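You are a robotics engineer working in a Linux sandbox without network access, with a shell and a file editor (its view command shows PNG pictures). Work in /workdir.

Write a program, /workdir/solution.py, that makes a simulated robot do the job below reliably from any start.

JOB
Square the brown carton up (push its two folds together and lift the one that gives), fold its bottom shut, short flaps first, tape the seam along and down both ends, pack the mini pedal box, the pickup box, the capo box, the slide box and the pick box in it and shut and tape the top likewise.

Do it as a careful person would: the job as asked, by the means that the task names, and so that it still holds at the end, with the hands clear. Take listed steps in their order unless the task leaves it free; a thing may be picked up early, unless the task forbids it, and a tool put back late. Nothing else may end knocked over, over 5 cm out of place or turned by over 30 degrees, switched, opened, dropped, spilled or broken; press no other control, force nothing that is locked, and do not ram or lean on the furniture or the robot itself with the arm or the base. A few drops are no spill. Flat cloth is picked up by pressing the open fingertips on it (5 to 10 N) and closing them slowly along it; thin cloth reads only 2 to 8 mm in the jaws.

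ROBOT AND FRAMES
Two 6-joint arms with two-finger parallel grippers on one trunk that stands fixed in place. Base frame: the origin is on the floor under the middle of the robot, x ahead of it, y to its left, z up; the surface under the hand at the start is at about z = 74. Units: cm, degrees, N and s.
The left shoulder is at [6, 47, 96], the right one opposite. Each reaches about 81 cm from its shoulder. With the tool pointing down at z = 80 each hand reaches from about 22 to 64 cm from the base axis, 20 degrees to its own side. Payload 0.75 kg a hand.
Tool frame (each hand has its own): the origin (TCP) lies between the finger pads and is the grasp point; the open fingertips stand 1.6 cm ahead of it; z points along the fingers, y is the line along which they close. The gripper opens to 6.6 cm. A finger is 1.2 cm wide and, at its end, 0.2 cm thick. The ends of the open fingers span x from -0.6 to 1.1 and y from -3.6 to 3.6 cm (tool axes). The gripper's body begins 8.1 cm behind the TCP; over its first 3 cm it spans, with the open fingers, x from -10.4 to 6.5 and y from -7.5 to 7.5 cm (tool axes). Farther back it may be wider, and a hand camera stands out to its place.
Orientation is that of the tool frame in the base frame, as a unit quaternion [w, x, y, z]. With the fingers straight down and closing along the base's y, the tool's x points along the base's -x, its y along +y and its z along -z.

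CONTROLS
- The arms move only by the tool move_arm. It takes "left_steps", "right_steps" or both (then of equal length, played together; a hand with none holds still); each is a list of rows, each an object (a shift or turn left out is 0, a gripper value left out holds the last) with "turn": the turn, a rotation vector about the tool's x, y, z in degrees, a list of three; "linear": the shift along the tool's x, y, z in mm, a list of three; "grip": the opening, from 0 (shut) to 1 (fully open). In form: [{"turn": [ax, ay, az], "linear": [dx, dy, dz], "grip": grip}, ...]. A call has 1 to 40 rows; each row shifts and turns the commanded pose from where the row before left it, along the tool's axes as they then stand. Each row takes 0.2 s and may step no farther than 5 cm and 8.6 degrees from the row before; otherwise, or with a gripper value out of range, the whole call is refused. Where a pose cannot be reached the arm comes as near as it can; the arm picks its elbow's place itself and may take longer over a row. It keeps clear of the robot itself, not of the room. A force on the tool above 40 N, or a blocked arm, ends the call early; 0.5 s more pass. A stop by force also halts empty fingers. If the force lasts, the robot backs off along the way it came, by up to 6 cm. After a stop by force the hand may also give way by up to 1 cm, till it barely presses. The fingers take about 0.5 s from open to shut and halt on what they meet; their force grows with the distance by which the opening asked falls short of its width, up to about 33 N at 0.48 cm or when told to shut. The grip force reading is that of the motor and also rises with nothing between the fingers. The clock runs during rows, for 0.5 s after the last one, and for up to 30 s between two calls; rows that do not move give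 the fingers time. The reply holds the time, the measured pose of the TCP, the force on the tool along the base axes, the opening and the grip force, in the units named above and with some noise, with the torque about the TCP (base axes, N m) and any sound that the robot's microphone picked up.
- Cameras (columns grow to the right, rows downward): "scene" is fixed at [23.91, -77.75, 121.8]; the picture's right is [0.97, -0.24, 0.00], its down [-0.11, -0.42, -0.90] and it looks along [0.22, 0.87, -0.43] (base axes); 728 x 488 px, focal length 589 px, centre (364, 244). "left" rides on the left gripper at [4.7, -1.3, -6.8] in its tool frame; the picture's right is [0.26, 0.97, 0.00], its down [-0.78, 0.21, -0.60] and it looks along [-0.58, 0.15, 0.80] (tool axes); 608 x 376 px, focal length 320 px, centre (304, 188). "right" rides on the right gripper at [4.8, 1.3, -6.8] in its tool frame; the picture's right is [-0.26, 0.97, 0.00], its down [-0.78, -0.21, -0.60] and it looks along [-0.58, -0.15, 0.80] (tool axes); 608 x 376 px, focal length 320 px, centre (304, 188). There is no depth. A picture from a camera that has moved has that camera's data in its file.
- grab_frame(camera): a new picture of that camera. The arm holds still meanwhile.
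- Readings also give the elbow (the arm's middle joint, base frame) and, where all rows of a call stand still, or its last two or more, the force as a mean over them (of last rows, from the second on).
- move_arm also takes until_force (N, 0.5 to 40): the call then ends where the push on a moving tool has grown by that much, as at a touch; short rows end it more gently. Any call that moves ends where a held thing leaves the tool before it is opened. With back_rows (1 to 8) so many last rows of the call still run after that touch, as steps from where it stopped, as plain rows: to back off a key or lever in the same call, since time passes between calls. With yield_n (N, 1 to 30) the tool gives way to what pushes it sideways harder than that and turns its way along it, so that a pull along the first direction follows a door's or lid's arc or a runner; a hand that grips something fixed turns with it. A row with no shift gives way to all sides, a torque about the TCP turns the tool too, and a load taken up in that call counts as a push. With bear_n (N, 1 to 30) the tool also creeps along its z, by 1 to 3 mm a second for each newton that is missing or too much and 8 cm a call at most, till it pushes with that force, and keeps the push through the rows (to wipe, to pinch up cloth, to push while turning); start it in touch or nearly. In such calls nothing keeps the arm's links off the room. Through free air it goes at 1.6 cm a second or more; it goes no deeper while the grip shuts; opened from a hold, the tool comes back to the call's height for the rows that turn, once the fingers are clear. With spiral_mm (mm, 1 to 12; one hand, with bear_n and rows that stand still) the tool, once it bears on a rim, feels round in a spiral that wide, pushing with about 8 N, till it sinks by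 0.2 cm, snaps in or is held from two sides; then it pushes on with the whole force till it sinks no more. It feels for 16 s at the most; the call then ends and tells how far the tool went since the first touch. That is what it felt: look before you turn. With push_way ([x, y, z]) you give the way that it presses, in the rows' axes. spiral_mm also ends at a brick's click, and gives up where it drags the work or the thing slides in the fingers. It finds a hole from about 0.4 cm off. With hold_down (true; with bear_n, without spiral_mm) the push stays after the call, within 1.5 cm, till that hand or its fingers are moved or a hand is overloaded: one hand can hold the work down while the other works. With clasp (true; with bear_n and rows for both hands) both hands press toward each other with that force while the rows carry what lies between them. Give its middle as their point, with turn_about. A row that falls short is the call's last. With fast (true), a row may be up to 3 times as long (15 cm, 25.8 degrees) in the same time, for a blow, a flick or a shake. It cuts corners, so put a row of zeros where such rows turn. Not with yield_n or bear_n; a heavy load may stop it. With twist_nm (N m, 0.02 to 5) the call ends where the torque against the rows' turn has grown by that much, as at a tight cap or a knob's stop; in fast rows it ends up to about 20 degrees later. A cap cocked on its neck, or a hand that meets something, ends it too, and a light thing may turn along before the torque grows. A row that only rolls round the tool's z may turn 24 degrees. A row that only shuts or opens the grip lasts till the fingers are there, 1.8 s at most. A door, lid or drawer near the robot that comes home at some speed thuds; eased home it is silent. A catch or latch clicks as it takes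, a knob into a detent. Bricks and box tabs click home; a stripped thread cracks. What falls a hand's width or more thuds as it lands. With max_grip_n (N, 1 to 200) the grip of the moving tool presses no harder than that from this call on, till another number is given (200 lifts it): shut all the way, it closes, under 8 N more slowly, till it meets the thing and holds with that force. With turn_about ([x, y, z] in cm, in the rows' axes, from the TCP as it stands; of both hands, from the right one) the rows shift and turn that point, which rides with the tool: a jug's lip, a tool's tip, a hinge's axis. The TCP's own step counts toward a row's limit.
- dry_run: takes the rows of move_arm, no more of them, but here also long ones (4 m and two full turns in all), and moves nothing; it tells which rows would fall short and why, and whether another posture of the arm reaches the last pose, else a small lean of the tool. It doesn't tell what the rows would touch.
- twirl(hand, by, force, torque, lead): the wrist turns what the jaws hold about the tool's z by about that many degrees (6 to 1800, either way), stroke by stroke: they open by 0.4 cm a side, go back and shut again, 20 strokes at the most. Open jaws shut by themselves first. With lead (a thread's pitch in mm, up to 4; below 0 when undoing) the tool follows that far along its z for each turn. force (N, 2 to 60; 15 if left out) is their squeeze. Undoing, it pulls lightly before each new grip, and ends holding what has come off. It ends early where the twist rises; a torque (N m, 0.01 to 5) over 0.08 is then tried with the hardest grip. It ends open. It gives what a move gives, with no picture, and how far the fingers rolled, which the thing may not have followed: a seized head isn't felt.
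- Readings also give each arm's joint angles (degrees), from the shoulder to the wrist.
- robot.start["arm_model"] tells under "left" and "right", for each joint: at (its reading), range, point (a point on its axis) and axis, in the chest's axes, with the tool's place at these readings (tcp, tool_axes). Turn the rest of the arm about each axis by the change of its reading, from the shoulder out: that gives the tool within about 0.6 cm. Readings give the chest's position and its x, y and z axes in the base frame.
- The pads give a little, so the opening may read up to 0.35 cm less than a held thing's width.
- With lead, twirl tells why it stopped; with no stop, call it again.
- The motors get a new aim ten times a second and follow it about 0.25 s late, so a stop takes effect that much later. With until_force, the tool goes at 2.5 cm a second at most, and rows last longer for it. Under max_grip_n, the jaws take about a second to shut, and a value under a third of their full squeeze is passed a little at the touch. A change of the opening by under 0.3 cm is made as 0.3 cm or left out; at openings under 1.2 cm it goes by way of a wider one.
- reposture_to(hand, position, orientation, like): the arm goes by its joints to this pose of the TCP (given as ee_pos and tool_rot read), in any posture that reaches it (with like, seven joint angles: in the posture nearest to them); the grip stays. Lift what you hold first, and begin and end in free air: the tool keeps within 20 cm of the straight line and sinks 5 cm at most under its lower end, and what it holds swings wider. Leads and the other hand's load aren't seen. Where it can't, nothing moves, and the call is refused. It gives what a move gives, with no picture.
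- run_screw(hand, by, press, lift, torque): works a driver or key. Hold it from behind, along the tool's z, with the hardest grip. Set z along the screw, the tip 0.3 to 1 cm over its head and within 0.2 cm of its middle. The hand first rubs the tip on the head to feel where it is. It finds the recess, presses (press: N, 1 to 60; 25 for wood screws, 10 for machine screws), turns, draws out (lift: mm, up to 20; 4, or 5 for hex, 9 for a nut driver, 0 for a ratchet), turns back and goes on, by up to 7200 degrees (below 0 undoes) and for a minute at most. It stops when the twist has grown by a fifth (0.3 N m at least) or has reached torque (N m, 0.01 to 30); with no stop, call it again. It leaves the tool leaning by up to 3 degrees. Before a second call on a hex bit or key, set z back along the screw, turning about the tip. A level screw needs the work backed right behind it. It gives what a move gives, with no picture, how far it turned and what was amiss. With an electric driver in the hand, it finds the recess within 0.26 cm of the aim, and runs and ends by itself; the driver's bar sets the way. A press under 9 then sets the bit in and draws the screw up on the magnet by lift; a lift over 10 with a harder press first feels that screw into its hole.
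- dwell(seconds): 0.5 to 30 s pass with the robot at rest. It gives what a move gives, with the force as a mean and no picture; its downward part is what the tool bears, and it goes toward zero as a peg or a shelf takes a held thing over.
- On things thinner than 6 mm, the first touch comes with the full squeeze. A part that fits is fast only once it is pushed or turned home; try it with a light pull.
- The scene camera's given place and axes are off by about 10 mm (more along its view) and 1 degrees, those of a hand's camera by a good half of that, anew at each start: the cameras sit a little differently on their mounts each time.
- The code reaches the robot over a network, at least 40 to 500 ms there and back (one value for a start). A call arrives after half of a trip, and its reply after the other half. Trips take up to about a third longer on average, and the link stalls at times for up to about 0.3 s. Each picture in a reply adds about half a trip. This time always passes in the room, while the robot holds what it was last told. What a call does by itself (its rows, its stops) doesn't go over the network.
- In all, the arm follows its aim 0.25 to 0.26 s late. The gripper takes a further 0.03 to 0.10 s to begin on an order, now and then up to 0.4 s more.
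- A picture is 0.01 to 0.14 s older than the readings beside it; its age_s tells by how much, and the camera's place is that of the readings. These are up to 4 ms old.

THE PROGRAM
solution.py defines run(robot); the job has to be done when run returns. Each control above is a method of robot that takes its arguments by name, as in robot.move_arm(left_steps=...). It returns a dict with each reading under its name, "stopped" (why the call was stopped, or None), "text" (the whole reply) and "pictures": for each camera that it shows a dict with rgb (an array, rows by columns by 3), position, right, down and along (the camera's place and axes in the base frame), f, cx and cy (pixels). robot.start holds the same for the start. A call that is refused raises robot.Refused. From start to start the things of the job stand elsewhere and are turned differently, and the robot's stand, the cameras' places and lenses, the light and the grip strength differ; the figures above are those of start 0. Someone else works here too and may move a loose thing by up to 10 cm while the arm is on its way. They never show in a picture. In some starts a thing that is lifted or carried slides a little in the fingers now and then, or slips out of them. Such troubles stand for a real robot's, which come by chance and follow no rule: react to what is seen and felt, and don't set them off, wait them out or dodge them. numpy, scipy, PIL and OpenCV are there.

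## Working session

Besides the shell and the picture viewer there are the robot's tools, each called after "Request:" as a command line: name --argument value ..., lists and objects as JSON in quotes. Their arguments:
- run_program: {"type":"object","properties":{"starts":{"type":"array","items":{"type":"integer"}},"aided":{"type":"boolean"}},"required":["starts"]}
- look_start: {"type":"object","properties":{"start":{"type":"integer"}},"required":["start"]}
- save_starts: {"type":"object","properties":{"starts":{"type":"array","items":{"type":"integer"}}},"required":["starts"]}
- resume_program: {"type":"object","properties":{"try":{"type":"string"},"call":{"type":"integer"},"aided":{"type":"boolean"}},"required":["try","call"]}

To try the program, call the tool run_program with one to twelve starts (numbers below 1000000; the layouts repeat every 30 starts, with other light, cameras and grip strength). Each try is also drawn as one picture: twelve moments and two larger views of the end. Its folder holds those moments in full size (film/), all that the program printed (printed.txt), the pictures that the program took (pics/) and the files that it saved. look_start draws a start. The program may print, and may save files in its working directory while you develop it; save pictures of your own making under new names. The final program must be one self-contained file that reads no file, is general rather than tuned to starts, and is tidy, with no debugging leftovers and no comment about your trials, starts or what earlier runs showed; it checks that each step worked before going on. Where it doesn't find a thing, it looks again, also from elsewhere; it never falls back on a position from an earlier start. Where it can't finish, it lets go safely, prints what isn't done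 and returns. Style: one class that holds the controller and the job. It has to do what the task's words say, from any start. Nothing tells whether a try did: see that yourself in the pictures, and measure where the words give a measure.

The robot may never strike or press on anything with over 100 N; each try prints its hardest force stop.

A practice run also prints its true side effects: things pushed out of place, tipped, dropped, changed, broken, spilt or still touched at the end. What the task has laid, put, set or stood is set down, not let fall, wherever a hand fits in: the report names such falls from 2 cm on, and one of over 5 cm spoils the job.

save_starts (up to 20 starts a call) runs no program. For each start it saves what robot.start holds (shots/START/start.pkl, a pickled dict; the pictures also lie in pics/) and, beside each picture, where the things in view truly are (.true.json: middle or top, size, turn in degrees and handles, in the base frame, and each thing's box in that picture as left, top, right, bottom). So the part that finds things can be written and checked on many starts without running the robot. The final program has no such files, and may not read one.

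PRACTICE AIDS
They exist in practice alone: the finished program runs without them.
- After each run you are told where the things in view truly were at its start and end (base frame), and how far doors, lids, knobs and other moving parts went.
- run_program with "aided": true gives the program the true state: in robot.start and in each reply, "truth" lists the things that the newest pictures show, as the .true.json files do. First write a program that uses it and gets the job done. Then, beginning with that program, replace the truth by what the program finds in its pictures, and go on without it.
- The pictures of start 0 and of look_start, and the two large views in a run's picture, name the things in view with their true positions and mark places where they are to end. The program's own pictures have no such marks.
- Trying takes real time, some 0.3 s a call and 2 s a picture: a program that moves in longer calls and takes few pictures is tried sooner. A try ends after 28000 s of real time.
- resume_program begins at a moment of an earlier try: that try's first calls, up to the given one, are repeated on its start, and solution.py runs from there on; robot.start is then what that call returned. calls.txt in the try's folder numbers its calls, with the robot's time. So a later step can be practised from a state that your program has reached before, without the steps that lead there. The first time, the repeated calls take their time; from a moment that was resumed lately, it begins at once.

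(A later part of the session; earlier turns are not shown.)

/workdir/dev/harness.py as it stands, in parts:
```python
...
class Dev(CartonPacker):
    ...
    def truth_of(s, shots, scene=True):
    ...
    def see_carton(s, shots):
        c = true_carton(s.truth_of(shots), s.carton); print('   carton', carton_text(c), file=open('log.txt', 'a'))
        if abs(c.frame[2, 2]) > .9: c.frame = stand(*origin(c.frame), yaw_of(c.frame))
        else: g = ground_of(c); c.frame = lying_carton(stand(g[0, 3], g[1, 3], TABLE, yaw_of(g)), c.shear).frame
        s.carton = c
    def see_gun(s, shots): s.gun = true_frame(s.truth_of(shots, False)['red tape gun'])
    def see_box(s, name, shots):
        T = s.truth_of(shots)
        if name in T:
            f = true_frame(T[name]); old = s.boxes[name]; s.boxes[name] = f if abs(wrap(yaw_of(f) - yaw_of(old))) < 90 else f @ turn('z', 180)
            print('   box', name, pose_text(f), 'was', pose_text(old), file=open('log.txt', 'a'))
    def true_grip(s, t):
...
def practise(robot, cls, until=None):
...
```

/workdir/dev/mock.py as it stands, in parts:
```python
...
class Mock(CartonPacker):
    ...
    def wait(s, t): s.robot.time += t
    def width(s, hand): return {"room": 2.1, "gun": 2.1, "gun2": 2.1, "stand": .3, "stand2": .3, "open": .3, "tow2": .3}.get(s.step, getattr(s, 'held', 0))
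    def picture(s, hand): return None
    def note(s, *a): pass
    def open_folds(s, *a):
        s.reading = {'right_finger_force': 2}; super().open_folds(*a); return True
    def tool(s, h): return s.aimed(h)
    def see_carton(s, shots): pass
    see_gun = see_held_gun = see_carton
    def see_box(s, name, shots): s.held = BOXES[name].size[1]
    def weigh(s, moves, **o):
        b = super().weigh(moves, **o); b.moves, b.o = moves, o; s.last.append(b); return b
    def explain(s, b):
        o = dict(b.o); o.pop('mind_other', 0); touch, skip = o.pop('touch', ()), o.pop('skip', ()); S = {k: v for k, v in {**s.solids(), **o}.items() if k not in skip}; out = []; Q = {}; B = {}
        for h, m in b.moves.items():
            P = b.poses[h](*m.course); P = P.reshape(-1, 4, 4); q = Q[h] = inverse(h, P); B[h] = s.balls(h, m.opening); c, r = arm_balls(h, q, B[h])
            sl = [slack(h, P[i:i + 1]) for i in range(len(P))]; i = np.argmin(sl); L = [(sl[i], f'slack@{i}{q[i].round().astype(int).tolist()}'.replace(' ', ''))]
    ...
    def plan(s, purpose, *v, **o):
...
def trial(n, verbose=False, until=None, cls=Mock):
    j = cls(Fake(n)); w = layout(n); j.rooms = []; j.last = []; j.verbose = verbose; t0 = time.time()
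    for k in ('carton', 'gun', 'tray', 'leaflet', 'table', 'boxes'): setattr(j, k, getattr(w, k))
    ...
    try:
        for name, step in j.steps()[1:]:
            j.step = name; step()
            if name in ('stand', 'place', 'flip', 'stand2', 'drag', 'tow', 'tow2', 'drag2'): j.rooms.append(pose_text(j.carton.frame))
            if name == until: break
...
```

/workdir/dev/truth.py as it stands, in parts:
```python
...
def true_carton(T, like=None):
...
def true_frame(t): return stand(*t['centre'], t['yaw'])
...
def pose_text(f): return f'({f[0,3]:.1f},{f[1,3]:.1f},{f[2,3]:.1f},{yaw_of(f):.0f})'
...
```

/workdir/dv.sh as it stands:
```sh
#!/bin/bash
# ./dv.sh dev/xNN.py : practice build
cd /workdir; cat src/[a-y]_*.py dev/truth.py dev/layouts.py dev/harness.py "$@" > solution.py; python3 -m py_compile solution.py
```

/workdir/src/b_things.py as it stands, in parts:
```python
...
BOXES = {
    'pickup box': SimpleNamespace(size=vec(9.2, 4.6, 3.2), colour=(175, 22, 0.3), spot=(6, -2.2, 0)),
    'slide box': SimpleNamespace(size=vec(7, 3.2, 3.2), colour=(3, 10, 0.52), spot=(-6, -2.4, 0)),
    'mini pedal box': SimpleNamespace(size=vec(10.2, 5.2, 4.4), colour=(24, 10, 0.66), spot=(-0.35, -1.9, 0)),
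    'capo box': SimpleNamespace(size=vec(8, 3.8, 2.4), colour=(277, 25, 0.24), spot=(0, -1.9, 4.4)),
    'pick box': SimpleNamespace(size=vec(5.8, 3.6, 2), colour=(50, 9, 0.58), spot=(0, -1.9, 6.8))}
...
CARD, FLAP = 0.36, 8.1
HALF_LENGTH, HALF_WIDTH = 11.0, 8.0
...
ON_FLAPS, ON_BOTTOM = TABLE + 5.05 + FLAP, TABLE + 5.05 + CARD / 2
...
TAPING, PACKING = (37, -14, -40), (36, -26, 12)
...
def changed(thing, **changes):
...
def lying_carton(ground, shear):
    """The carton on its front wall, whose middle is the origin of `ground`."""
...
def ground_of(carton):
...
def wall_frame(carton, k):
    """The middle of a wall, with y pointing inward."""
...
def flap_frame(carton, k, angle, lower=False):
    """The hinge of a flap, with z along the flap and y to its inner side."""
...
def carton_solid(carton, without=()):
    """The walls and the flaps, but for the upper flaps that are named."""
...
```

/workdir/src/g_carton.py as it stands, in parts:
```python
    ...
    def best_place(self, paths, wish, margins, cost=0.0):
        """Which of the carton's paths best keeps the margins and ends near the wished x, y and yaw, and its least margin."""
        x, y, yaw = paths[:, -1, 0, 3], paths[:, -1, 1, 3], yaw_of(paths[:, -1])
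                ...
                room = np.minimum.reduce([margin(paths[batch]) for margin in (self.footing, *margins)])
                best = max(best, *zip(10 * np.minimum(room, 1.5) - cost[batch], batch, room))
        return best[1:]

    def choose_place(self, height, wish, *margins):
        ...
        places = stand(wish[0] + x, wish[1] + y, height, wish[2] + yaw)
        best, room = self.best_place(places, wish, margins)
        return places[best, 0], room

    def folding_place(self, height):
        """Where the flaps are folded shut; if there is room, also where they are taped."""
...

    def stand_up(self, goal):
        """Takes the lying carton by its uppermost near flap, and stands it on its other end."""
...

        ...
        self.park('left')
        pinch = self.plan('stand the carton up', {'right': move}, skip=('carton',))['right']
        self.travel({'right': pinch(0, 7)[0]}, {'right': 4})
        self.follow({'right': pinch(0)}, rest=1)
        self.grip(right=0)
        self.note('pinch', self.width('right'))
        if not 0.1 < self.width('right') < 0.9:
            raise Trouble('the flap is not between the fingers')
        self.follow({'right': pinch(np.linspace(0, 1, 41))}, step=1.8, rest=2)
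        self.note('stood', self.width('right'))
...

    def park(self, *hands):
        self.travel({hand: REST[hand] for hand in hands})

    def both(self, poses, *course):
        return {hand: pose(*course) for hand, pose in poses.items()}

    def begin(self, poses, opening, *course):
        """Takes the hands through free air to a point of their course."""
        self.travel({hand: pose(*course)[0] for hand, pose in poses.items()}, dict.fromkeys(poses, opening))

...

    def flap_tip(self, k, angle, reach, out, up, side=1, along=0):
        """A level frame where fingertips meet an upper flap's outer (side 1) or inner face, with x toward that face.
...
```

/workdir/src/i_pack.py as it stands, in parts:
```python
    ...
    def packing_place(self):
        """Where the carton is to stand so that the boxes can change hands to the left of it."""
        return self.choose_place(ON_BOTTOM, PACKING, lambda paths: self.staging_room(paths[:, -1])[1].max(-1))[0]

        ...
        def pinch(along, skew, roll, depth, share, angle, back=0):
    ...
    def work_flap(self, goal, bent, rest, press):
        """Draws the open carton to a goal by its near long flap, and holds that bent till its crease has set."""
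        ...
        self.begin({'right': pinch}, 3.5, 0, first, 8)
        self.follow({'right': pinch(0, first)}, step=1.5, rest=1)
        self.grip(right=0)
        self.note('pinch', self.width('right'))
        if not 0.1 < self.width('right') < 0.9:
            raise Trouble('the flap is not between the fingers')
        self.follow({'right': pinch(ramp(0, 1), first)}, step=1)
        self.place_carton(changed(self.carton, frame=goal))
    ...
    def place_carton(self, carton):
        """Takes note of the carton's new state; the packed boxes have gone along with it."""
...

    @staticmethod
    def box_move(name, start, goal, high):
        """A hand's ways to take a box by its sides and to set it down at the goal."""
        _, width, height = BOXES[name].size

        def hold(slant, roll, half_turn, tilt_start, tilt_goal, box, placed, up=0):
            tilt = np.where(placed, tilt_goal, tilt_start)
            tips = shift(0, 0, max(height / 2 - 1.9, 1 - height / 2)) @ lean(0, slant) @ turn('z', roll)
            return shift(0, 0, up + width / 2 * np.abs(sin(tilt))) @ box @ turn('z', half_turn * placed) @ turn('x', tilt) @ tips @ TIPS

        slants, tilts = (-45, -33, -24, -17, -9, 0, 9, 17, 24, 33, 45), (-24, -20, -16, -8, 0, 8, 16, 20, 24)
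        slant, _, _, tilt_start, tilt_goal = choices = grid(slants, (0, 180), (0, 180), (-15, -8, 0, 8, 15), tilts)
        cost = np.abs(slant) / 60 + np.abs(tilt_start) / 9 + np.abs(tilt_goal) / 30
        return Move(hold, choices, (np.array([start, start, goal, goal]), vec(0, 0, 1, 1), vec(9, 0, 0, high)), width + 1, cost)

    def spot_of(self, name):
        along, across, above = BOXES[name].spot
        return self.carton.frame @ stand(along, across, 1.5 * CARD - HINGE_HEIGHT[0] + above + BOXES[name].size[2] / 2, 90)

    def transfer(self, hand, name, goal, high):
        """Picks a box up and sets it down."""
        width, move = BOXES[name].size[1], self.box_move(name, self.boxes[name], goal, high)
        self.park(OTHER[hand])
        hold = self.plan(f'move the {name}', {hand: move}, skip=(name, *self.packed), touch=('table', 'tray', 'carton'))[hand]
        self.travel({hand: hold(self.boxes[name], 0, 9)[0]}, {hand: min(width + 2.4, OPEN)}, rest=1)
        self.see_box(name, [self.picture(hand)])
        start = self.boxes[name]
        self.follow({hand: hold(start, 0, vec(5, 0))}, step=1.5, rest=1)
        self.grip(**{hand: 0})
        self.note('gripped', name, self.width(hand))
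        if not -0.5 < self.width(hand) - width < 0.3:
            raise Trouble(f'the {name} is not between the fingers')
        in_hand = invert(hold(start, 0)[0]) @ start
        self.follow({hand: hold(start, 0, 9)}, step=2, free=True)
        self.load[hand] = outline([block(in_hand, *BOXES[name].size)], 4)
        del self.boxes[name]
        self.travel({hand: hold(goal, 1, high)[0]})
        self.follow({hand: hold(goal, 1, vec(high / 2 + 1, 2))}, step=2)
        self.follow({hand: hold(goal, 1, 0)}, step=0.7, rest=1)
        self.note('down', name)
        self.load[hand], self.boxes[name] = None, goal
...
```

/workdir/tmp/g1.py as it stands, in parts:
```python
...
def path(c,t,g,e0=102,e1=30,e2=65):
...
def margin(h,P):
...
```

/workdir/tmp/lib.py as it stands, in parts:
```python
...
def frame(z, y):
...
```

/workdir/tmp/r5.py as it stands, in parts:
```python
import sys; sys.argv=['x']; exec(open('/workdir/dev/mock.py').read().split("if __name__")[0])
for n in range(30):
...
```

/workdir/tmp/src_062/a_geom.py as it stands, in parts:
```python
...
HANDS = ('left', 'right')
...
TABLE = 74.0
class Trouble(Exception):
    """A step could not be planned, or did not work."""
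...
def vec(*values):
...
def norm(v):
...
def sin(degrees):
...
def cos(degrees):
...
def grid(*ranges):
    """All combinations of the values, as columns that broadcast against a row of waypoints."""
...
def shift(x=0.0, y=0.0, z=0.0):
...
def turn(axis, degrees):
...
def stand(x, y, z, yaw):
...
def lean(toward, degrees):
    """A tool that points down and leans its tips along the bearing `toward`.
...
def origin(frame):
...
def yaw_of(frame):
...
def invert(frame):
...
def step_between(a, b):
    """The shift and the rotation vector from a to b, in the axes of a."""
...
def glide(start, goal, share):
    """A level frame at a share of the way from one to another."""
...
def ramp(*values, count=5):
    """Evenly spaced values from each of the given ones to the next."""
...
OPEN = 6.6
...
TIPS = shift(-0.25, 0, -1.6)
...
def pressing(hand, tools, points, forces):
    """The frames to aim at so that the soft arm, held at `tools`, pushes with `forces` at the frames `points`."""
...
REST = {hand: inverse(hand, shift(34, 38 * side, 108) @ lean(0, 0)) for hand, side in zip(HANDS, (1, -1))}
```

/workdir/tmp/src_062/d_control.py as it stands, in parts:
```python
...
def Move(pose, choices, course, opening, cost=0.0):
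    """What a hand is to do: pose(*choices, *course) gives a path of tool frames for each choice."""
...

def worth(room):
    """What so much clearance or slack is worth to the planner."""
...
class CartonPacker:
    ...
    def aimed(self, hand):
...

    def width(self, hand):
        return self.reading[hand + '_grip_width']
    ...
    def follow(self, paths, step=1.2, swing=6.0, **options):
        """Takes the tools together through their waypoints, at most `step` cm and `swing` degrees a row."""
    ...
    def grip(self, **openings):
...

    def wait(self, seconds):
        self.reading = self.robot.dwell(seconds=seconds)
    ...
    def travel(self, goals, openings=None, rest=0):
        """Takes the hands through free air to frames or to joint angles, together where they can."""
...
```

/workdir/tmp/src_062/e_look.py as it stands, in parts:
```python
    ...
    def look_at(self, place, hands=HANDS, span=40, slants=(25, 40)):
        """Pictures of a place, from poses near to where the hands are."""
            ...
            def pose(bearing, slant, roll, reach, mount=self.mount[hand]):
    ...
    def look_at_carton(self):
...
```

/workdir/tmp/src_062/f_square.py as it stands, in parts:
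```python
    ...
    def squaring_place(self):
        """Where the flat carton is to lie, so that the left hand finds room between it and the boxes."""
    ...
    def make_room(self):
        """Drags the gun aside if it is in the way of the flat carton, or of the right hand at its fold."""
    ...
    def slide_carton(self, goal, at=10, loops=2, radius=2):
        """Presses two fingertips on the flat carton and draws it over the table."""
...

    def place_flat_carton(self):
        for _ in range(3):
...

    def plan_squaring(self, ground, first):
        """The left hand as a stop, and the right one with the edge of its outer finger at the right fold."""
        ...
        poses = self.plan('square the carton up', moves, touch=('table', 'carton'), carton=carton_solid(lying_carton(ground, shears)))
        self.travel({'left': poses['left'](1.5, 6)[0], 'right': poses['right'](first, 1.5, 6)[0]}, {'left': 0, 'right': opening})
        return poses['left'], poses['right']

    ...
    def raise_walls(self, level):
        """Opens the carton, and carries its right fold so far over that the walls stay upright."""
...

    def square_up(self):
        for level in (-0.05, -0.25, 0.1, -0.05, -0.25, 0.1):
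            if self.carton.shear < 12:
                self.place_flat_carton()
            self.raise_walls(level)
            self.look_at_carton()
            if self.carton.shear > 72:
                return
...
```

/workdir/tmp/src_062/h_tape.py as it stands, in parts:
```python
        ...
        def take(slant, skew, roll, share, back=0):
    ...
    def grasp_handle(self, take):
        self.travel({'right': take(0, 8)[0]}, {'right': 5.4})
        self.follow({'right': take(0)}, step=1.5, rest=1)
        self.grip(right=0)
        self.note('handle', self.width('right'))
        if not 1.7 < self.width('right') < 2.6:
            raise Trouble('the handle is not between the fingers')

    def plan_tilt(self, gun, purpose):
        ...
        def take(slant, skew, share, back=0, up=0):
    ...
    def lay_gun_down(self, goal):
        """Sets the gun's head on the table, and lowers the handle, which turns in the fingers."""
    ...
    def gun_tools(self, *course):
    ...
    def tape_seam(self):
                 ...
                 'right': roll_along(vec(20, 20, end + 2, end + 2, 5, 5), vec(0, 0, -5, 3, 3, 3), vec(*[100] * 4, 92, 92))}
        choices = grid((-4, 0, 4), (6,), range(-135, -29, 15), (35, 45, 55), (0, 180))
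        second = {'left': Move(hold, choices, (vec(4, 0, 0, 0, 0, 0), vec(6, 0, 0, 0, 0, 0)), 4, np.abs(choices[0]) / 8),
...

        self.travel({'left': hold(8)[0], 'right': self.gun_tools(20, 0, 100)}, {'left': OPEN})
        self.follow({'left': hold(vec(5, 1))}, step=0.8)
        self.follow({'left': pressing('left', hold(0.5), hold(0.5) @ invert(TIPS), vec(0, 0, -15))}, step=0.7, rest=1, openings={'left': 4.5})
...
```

```bash
cd /workdir; python3 - <<'E'
p='src/g_carton.py'; s=open(p).read()
# ---- places
a=s.index("    def folding_place(self, height)"); b=s.index("    def stand_up")
s=s[:a]+'''    def closing_place(self, height):
        """Where both hands reach the flaps, and the gun has room along the seam."""
        return self.choose_place(height, TAPING, self.taping_room, self.handiness)

'''+s[b:]
s=s.replace("""        best, room = self.best_place(places, wish, margins)
        return places[best, 0], room""","""        return places[self.best_place(places, wish, margins), 0]""")
s=s.replace("""keeps the margins and ends near the wished x, y and yaw, and its least margin.""","""keeps the margins and ends near the wished x, y and yaw.""")
s=s.replace("""best = max(best, *zip(10 * np.minimum(room, 1.5) - cost[batch], batch, room))
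        return best[1:]""","""best = max(best, *zip(10 * np.minimum(room, 1.5) - cost[batch], batch))
        return best[1]""")
s=s.replace("""        self.travel({'right': pinch(0, 7)[0]}, {'right': 4})
        self.follow({'right': pinch(0)}, rest=1)
        self.grip(right=0)
        self.note('pinch', self.width('right'))
        if not 0.1 < self.width('right') < 0.9:
            raise Trouble('the flap is not between the fingers')
""","""        self.begin({'right': pinch}, 4, 0, 7)
        self.take_hold('right', pinch(0), CARD, 'the flap')
""")
a=s.index("    def park(self"); b=s.index("    def flap_tip")
s=s[:a]+'''    @staticmethod
    def clasp_moves(way, place, tilts, rolls):
        """Both hands' ways to clasp the carton's ends at a place on them, and to take it along a way.

        The way gives the carton's frames for shares of it. Only fingertips that meet the card
        squarely hold on it, so the hands tilt as little as they can.
        """
        def clasp(end, first, last, roll, share, gap=0, up=0):
            tilt = first + (last - first) * share
            tips = shift(0, *place) @ turn('z', end) @ shift(HALF_LENGTH + CARD + 0.6 * sin(tilt) + gap)
            return shift(0, 0, up) @ way(share) @ tips @ lean(180, 90 - tilt) @ turn('z', roll * cos(end)) @ TIPS

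        first, last, _ = choices = grid(tilts, tilts, rolls)
        shares = np.linspace(0, 1, 13)
        course = np.r_[0, shares, 1], np.r_[2.5, 0 * shares, 2.5], np.r_[5, 0 * shares, 5]
        cost = (first + last) / 100 + 2 * (np.maximum(first, last) > 5)
        return {hand: Move(partial(clasp, end), choices, course, 5.8, cost) for hand, end in zip(HANDS, (180, 0))}

    def clasp_carton(self, purpose, way, moves, force):
        def squeezed(shares):
            return {hand: pressing(hand, tools, tools @ invert(TIPS), push * way(shares)[..., :3, 0])
                    for (hand, tools), push in zip(at(poses, shares).items(), (force, -force))}

        poses = self.plan(purpose, moves, skip=('carton', *self.packed))
        self.begin(poses, 5.8, 0, 2.5, 5)
        self.follow(at(poses, 0, vec(2.5, 0.5)), step=1.5)
        self.follow(squeezed(vec(0)), step=0.5, rest=1)
        self.note('clasped')
        self.follow(squeezed(np.linspace(0, 0.5, 16)), step=1.5)
        self.note('half')
        self.follow(squeezed(np.linspace(0.5, 1, 16)), step=1.5, rest=1)
        self.note('carried')
        self.follow(at(poses, 1, vec(0.5, 2.5, 2.5), vec(0, 0, 5)), free=True)

    def shunt_carton(self, wish, *margins):
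        """Slides the standing carton toward a wished place.

        Slanting fingertips slip sideways on card; so it goes lengthwise, turns on the spot and goes lengthwise again.
        """
        start = self.carton.frame

        def way(first, turned, second, share):
            a, b, c = (np.clip(3 * share - k, 0, 1) for k in range(3))
            return start @ shift(first * a) @ turn('z', turned * b) @ shift(second * c)

        first, _, second = choices = grid(range(-10, 11, 2), range(-72, 73, 4), range(-10, 11, 2))
        best = self.best_place(way(*choices, vec(1, 1.5, 2, 3) / 3), wish, margins, (np.abs(first) + np.abs(second)) / 6)
        way = partial(way, *[column[best, 0] for column in choices])
        self.clasp_carton('move the carton', way, self.clasp_moves(way, (0, 2.5), (0, 3, 25, 35, 45, 55, 62), (0, 180)), 7)
        self.place_carton(changed(self.carton, frame=way(1.0)))

    def tip_over(self):
        """Lays the carton on its far wall."""
        start = self.carton.frame

        def way(ground, share):
            tilt = np.interp(share, (0.1, 0.9), (0, 90))
            height = (ON_FLAPS - TABLE) * cos(tilt) + (HALF_WIDTH + CARD) * sin(tilt) + np.interp(share, (0, 0.1, 0.9, 1), (0, 2, 2, 0))
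            return glide(start @ shift(0, 0, TABLE - start[2, 3]), ground, tilt / 90) @ shift(0, 0, height) @ turn('x', -tilt)

        def moves(ground):
            return self.clasp_moves(partial(way, ground), (-4, 0), (0, 3), range(-60, 1, 15))

        ground = max(stand(38, vec(-14, -17, -20, -23), TABLE, -90),
                     key=lambda ground: self.weigh(moves(ground), skip=('carton',)).score + ground[1, 3] / 20)
        self.clasp_carton('tip the carton over', partial(way, ground), moves(ground), 10)
        self.carton = changed(lying_carton(ground, 90), lower=[90] * 4)

'''+s[b:]
a=s.index("    def flap_tip")
s=s[:a]+'''    def flap_tip(self, k, angle, reach, out, up, along=0):
        """A level frame where fingertips meet an upper flap's outer face, with x toward that face.

        While the flap is steep, they meet its edge with their tapered sides.
        """
        carton = changed(self.carton, shear=90)
        tip = origin(flap_frame(carton, k, angle) @ shift(along * (1 - k // 2 * 2), -0.4, reach))
        early = (FLAP - reach) * np.maximum(0.3 * cos(angle) - sin(angle), 0)
        return stand(tip[..., 0], tip[..., 1], tip[..., 2] + up, yaw_of(wall_frame(carton, k)) + 90) @ shift(-early - out)

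    def with_flaps(self, walls, angles):
        """The carton with some of its upper flaps at an angle, or going through several."""
        return changed(self.carton, upper=[angles if k in walls else a for k, a in enumerate(self.carton.upper)])

    def fold_short_flaps(self):
        """Pushes both short flaps in together, and so far down that they come to rest about level."""
        first = min(self.carton.upper[1::2])

        def push(k, tilt, slant, more, roll, angle, out=0, up=0):
            tip = self.flap_tip(k, angle, np.interp(angle, (60, 120, 150), (6, 4.5, 3.5)), out, up)
            return tip @ turn('x', tilt) @ lean(0, slant + more * np.interp(angle, (90, 135), (1, 0))) @ turn('z', roll) @ TIPS

        tilt, slant, more, roll = choices = grid((-18, -9, 0, 9, 18), (3, 8, 13, 17, 22), (0, 18), (-90, 0, 90, 180))
        # Leaning farther, the finger's tapered side would meet the crease.
        cost = 9 * (slant > np.select([roll == 0, roll == 180], [22, 17], 13)) + np.abs(tilt) / 40 + slant / 60
        course = np.maximum(vec(0, 0, 0, 50, 95, 142), first), vec(2.5, 2.5, 0, 0, 0, 0), vec(6, 0, 0, 0, 0, 0)
        moves = {hand: Move(partial(push, k), choices, course, 0, cost) for hand, k in zip(HANDS, (3, 1))}
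        poses = self.plan('fold the short flaps', moves, touch=('carton',), skip=self.packed,
                          carton=carton_solid(self.with_flaps((1, 3), course[0])))
        self.begin(poses, 0, first, 2.5, 6)
        self.follow(at(poses, first, vec(2.5, 0)), step=1.5)
        self.follow(at(poses, ramp(first, 165, count=20)), step=1)
        self.wait(10)
        self.note('shorts')
        self.follow(at(poses, ramp(165, 60, count=7)), step=1.5)
        self.follow(at(poses, 60, 2, 6), step=2.5, free=True)
        self.carton = changed(self.with_flaps((1, 3), 84), shear=90)

    def fold_long_flaps(self):
        """Pushes both long flaps shut together, and holds them till their creases have set."""
        first = min(self.carton.upper[::2])

        def push(k, along, bearing, slant, roll, angle, out=0, up=0):
            return self.flap_tip(k, angle, 6.2, out, up, along) @ lean(bearing, slant) @ turn('z', roll) @ TIPS

        bearing, slant, roll = choices = grid(range(-140, 141, 20), (12, 22, 32, 44, 54), (-90, 0, 90, 180))
        course = np.maximum(vec(0, 0, 0, 45, 90), first), vec(1.2, 1.2, 0, 0, 0), vec(5, 0, 0, 0, 0)
        cost = np.abs(bearing) / 300 + np.maximum(15 - slant * cos(bearing), 0) / 15 + (roll % 180) / 300
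        variants = [{hand: Move(partial(push, k, along), choices, course, 0, cost - along / 40) for hand, k in zip(HANDS, (2, 0))}
                    for along in (0, -4, -7.5)]
        poses = self.plan('fold the long flaps', *variants, touch=('carton',), skip=self.packed,
                          carton=carton_solid(self.with_flaps((0, 2), course[0])))
        self.begin(poses, 0, first, 1.2, 5)
        self.follow(at(poses, first, vec(1.2, 0)), step=1.5)
        # The long flaps wedge on the corners of the short ones, which give way only slowly.
        for angle in range(int(first) + 15, 66, 8):
            self.follow(at(poses, angle), step=0.8, rest=1)
            for _ in range(5):
                if sum(self.behind(hand) for hand in HANDS) < 2.4:
                    break
                self.wait(2)
            self.note('half', angle)
        self.follow(at(poses, ramp(66, 106)), step=1)
        self.wait(10)
        self.note('bent')
        self.follow(at(poses, ramp(106, 35)), step=1.5)
        self.follow(at(poses, 35, 1, 5), step=2.5, free=True)
        self.carton = self.with_flaps((0, 2), 53)
'''
open(p,'w').write(s)

p='src/d_control.py'; s=open(p).read()
s=s.replace('''def worth(room):''','''def at(poses, *course):
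    """Each hand's frames for points of its course."""
    return {hand: pose(*course) for hand, pose in poses.items()}


def worth(room):''')
s=s.replace('''    def width(self, hand):''','''    def behind(self, hand):
        """How far the tool stays from where it is aimed."""
        return norm(origin(self.tool(hand)) - origin(self.aimed(hand)))

    def width(self, hand):''')
s=s.replace('''    def wait(self, seconds):''','''    def holds(self, hand, width):
        return max(width - 0.5, 0.1) < self.width(hand) < width + 0.5

    def take_hold(self, hand, path, width, what):
        """Brings the open fingers round a thing and shuts them."""
        opening = self.opening[hand]
        self.follow({hand: path}, step=1.5, rest=1)
        self.grip(**{hand: 0})
        self.note('gripped', what, self.width(hand))
        if not self.holds(hand, width):
            self.grip(**{hand: opening})
            raise Trouble(f'{what} is not between the fingers')

    def wait(self, seconds):''')
s+='''
    def park(self, *hands):
        self.travel({hand: REST[hand] for hand in hands})

    def begin(self, poses, opening, *course):
        """Takes the hands through free air to a point of their course at the carton, and sees that it is still there."""
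        self.travel({hand: path[0] for hand, path in at(poses, *course).items()}, dict.fromkeys(poses, opening), rest=1)
        self.check_carton([self.picture(hand) for hand in poses])
'''
open(p,'w').write(s)

p='src/f_square.py'; s=open(p).read()
s=s.replace("""        self.travel({'left': poses['left'](1.5, 6)[0], 'right': poses['right'](first, 1.5, 6)[0]}, {'left': 0, 'right': opening})
""","""        self.travel({'left': poses['left'](1.5, 6)[0], 'right': poses['right'](first, 1.5, 6)[0]}, {'left': 0, 'right': opening}, rest=1)
        self.check_carton([self.picture(hand) for hand in HANDS])
""")
a=s.index("    def place_flat_carton"); b=s.index("    def plan_squaring")
s=s[:a]+'''    def lies_well(self):
        off = step_between(ground_of(self.carton), self.squaring_place())
        return self.carton.shear >= 12 or norm(off[:2]) < 2.2 and abs(off[5]) < 4

'''+s[b:]
a=s.index("    def square_up")
s=s[:a]+'''    def square_up(self):
        if self.lies_well():
            self.raise_walls(next(self.levels))
        else:
            self.make_room()
            self.slide_carton(self.squaring_place())
'''
open(p,'w').write(s)

p='src/h_tape.py'; s=open(p).read()
s=s.replace("""        self.travel({'right': take(0, 8)[0]}, {'right': 5.4})
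        self.follow({'right': take(0)}, step=1.5, rest=1)
        self.grip(right=0)
        self.note('handle', self.width('right'))
        if not 1.7 < self.width('right') < 2.6:
            raise Trouble('the handle is not between the fingers')
""","""        self.travel({'right': take(0, 8)[0]}, {'right': 5.4}, rest=1)
        self.check_gun([self.picture('right')])
        self.take_hold('right', take(0), 2.15, 'the handle')
""")
s=s.replace("choices = grid((-4, 0, 4), (6,), range(-135, -29, 15), (35, 45, 55), (0, 180))","choices = grid((-7, -4, 0, 4), (6.5,), range(-135, -29, 15), (35, 45, 55, 62), (0, 180))")
s=s.replace("""        self.travel({'left': hold(8)[0], 'right': self.gun_tools(20, 0, 100)}, {'left': OPEN})
""","""        self.travel({'left': hold(8)[0], 'right': self.gun_tools(20, 0, 100)}, {'left': OPEN}, rest=1)
        self.check_carton([self.picture('left')])
""")
open(p,'w').write(s)

p='src/i_pack.py'; s=open(p).read()
s=s.replace("[1].max(-1))[0]","[1].max(-1))")
s=s.replace("""        self.follow({'right': pinch(0, first)}, step=1.5, rest=1)
        self.grip(right=0)
        self.note('pinch', self.width('right'))
        if not 0.1 < self.width('right') < 0.9:
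            raise Trouble('the flap is not between the fingers')
""","""        self.take_hold('right', pinch(0, first), CARD, 'the flap')
""")
s=s.replace("""        self.follow({hand: hold(start, 0, vec(5, 0))}, step=1.5, rest=1)
        self.grip(**{hand: 0})
        self.note('gripped', name, self.width(hand))
        if not -0.5 < self.width(hand) - width < 0.3:
            raise Trouble(f'the {name} is not between the fingers')
""","""        self.take_hold(hand, hold(start, 0, vec(5, 0)), width - 0.1, f'the {name}')
""")
s=s.replace("""        self.travel({hand: hold(goal, 1, high)[0]})
""","""        self.travel({hand: hold(goal, 1, high)[0]}, rest=1)
        if hand == 'right':
            self.check_carton([self.picture(hand)])
""")
open(p,'w').write(s)
E
cat > src/y_steps.py <<'E'

    # ------------------------------------------------------------ the job

    def gun_aside(self):
        return shift(0, min(0, -63 - self.gun_home[1, 3])) @ self.gun_home

    def withdraw(self):
        self.park(*HANDS)

    def until(self, done, action, tries=3):
        for _ in range(tries):
            if done():
                return
            try:
                action()
            except Trouble as trouble:
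                print('   retry:', self.step, trouble)
                if 'moved' not in str(trouble):
                    raise
            self.look_at_carton()
        if not done():
            raise Trouble('it did not work')

    def steps(self):
        c = lambda: self.carton
        self.levels = getattr(self, 'levels', None) or iter([-0.05, -0.25, 0.1] * 4)
        look, left = self.look_at_carton, lambda: self.see_carton(self.look_at(origin(self.carton.frame), ('left',)))
        until = lambda *a: partial(self.until, *a)
        seal = lambda n: [('short' + n, until(lambda: min(c().upper[1::2]) > 76, self.fold_short_flaps)),
                          ('long' + n, until(lambda: min(c().upper[::2]) > 42, self.fold_long_flaps))]
        tape = lambda n: [('lookgun', self.look_at_gun), ('gun' + n, self.lift_gun), ('inhand' + n, self.look_at_held_gun), ('look', left),
                          ('tape' + n, self.tape_seam), ('down' + n, lambda: self.lay_gun_down(self.gun_home if n else self.gun_aside())), ('look', look)]
        standing = lambda: c().frame[2, 2] > 0.9
        square = lambda paths: 3 - np.abs(yaw_of(paths[:, -1]) + 90) / 4
        return ([('calibrate', self.calibrate), ('square', until(lambda: c().shear > 72, self.square_up, 8)),
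                 ('stand', until(standing, lambda: self.stand_up(self.closing_place(ON_FLAPS))))] + seal('') + tape('') + [
                    ('flip', until(lambda: abs(yaw_of(c().frame) + 90) < 9, lambda: self.shunt_carton((36, -15, -90), square))),
                    ('tip', until(lambda: not standing(), self.tip_over)), ('stand2', until(standing, lambda: self.stand_up(self.packing_place()))),
                    ('open', until(lambda: c().upper[0] < -30, lambda: self.work_flap(self.carton.frame, -85, -40, 15)))]
                + [(name.split()[-2], partial(self.pack, name)) for name in BOXES]
                + [('look', look), ('tow2', until(lambda: c().upper[0] > -10, lambda: self.work_flap(self.closing_place(ON_BOTTOM), 46, 0, 3)))] + seal('2') + tape('2'))
E
python3 - <<'E'
p='/workdir/dev/harness.py'; s=open(p).read()
s=s.replace("    def see_gun(s, shots):","""    def check_carton(s, shots):
        old = s.carton; c = true_carton(s.truth_of(shots), s.carton); d = step_between(old.frame, c.frame) if c else np.zeros(6)
        if norm(d[:3]) > 1.2 or norm(d[3:]) > 5: print('   MOVED carton', s.step, s.robot.n, d); s.see_carton(shots); raise Trouble('the carton has moved')
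    def check_gun(s, shots):
        T = s.truth_of(shots)
        if 'red tape gun' in T and norm(step_between(s.gun, true_frame(T['red tape gun']))[:2]) > 1: print('   MOVED gun', s.step, s.robot.n, pose_text(s.gun), pose_text(true_frame(T['red tape gun']))); s.gun = true_frame(T['red tape gun'])
    def see_gun(s, shots):""")
s=s.replace("            print('   box', name,","            if norm(origin(f) - origin(old)) > 1.6: print('   MOVED', name, s.robot.n, pose_text(old), pose_text(f))\n            print('   box', name,")
s=s.replace("s.carton = c\n    def check_carton","s.place_carton(c)\n    def check_carton")
s=s.replace("        s.carton = c\n","        s.place_carton(c)\n")
open(p,'w').write(s)
p='/workdir/dev/mock.py'; s=open(p).read()
s=s.replace("see_gun = see_held_gun = see_carton","see_gun = see_held_gun = check_gun = check_carton = see_carton\n    def holds(s, hand, w): return True")
s=s.replace("if name in ('stand', 'place', 'flip', 'stand2', 'drag', 'tow', 'tow2', 'drag2')","if name in ('stand', 'square', 'flip', 'tip', 'stand2', 'tow2')")
open(p,'w').write(s)
E
(OMP_NUM_THREADS=1 python3 dev/mock.py $(seq 0 14) > tmp/m1.txt 2>&1 &  OMP_NUM_THREADS=1 python3 dev/mock.py $(seq 15 29) > tmp/m2.txt 2>&1; wait); cat tmp/m1.txt tmp/m2.txt | cut -c1-300
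```

```text
0 ok 929s cpu13
1 ok 922s cpu12
2 ok 900s cpu13
3 ok 915s cpu12
4 ok 920s cpu13
5 ok 912s cpu12
6 ok 910s cpu13
7 ok 910s cpu12
8 ok 937s cpu12
9 ok 915s cpu12
10 ok 918s cpu12
11 ok 908s cpu12
12 ok 921s cpu14
13 ok 909s cpu12
14 ok 899s cpu12
15 ok 917s cpu13
16 ok 922s cpu14
17 ok 912s cpu13
18 ok 912s cpu17 tip:0.4
19 ok 914s cpu12
20 ok 926s cpu13
21 ok 924s cpu12
22 ok 919s cpu12
23 ok 895s cpu12
24 ok 916s cpu12
25 ok 911s cpu12
26 ok 912s cpu12
27 ok 921s cpu12
28 ok 910s cpu13
29 ok 911s cpu12
```

```bash
cd /workdir; cat > dev/x1.py <<'E'
class X(Dev):
    NOTES = ('squeezed', 'upright', 'back', 'stood', 'shorts', 'half', 'laid', 'carried', 'bent', 'towed', 'packed', 'held')
    def tape_seam(s):
        super().tape_seam(); s.NOTES += ('taped',); s.note('taped')
def run(robot): practise(robot, X)
E
./dv.sh dev/x1.py
```

```text
(no output)
```

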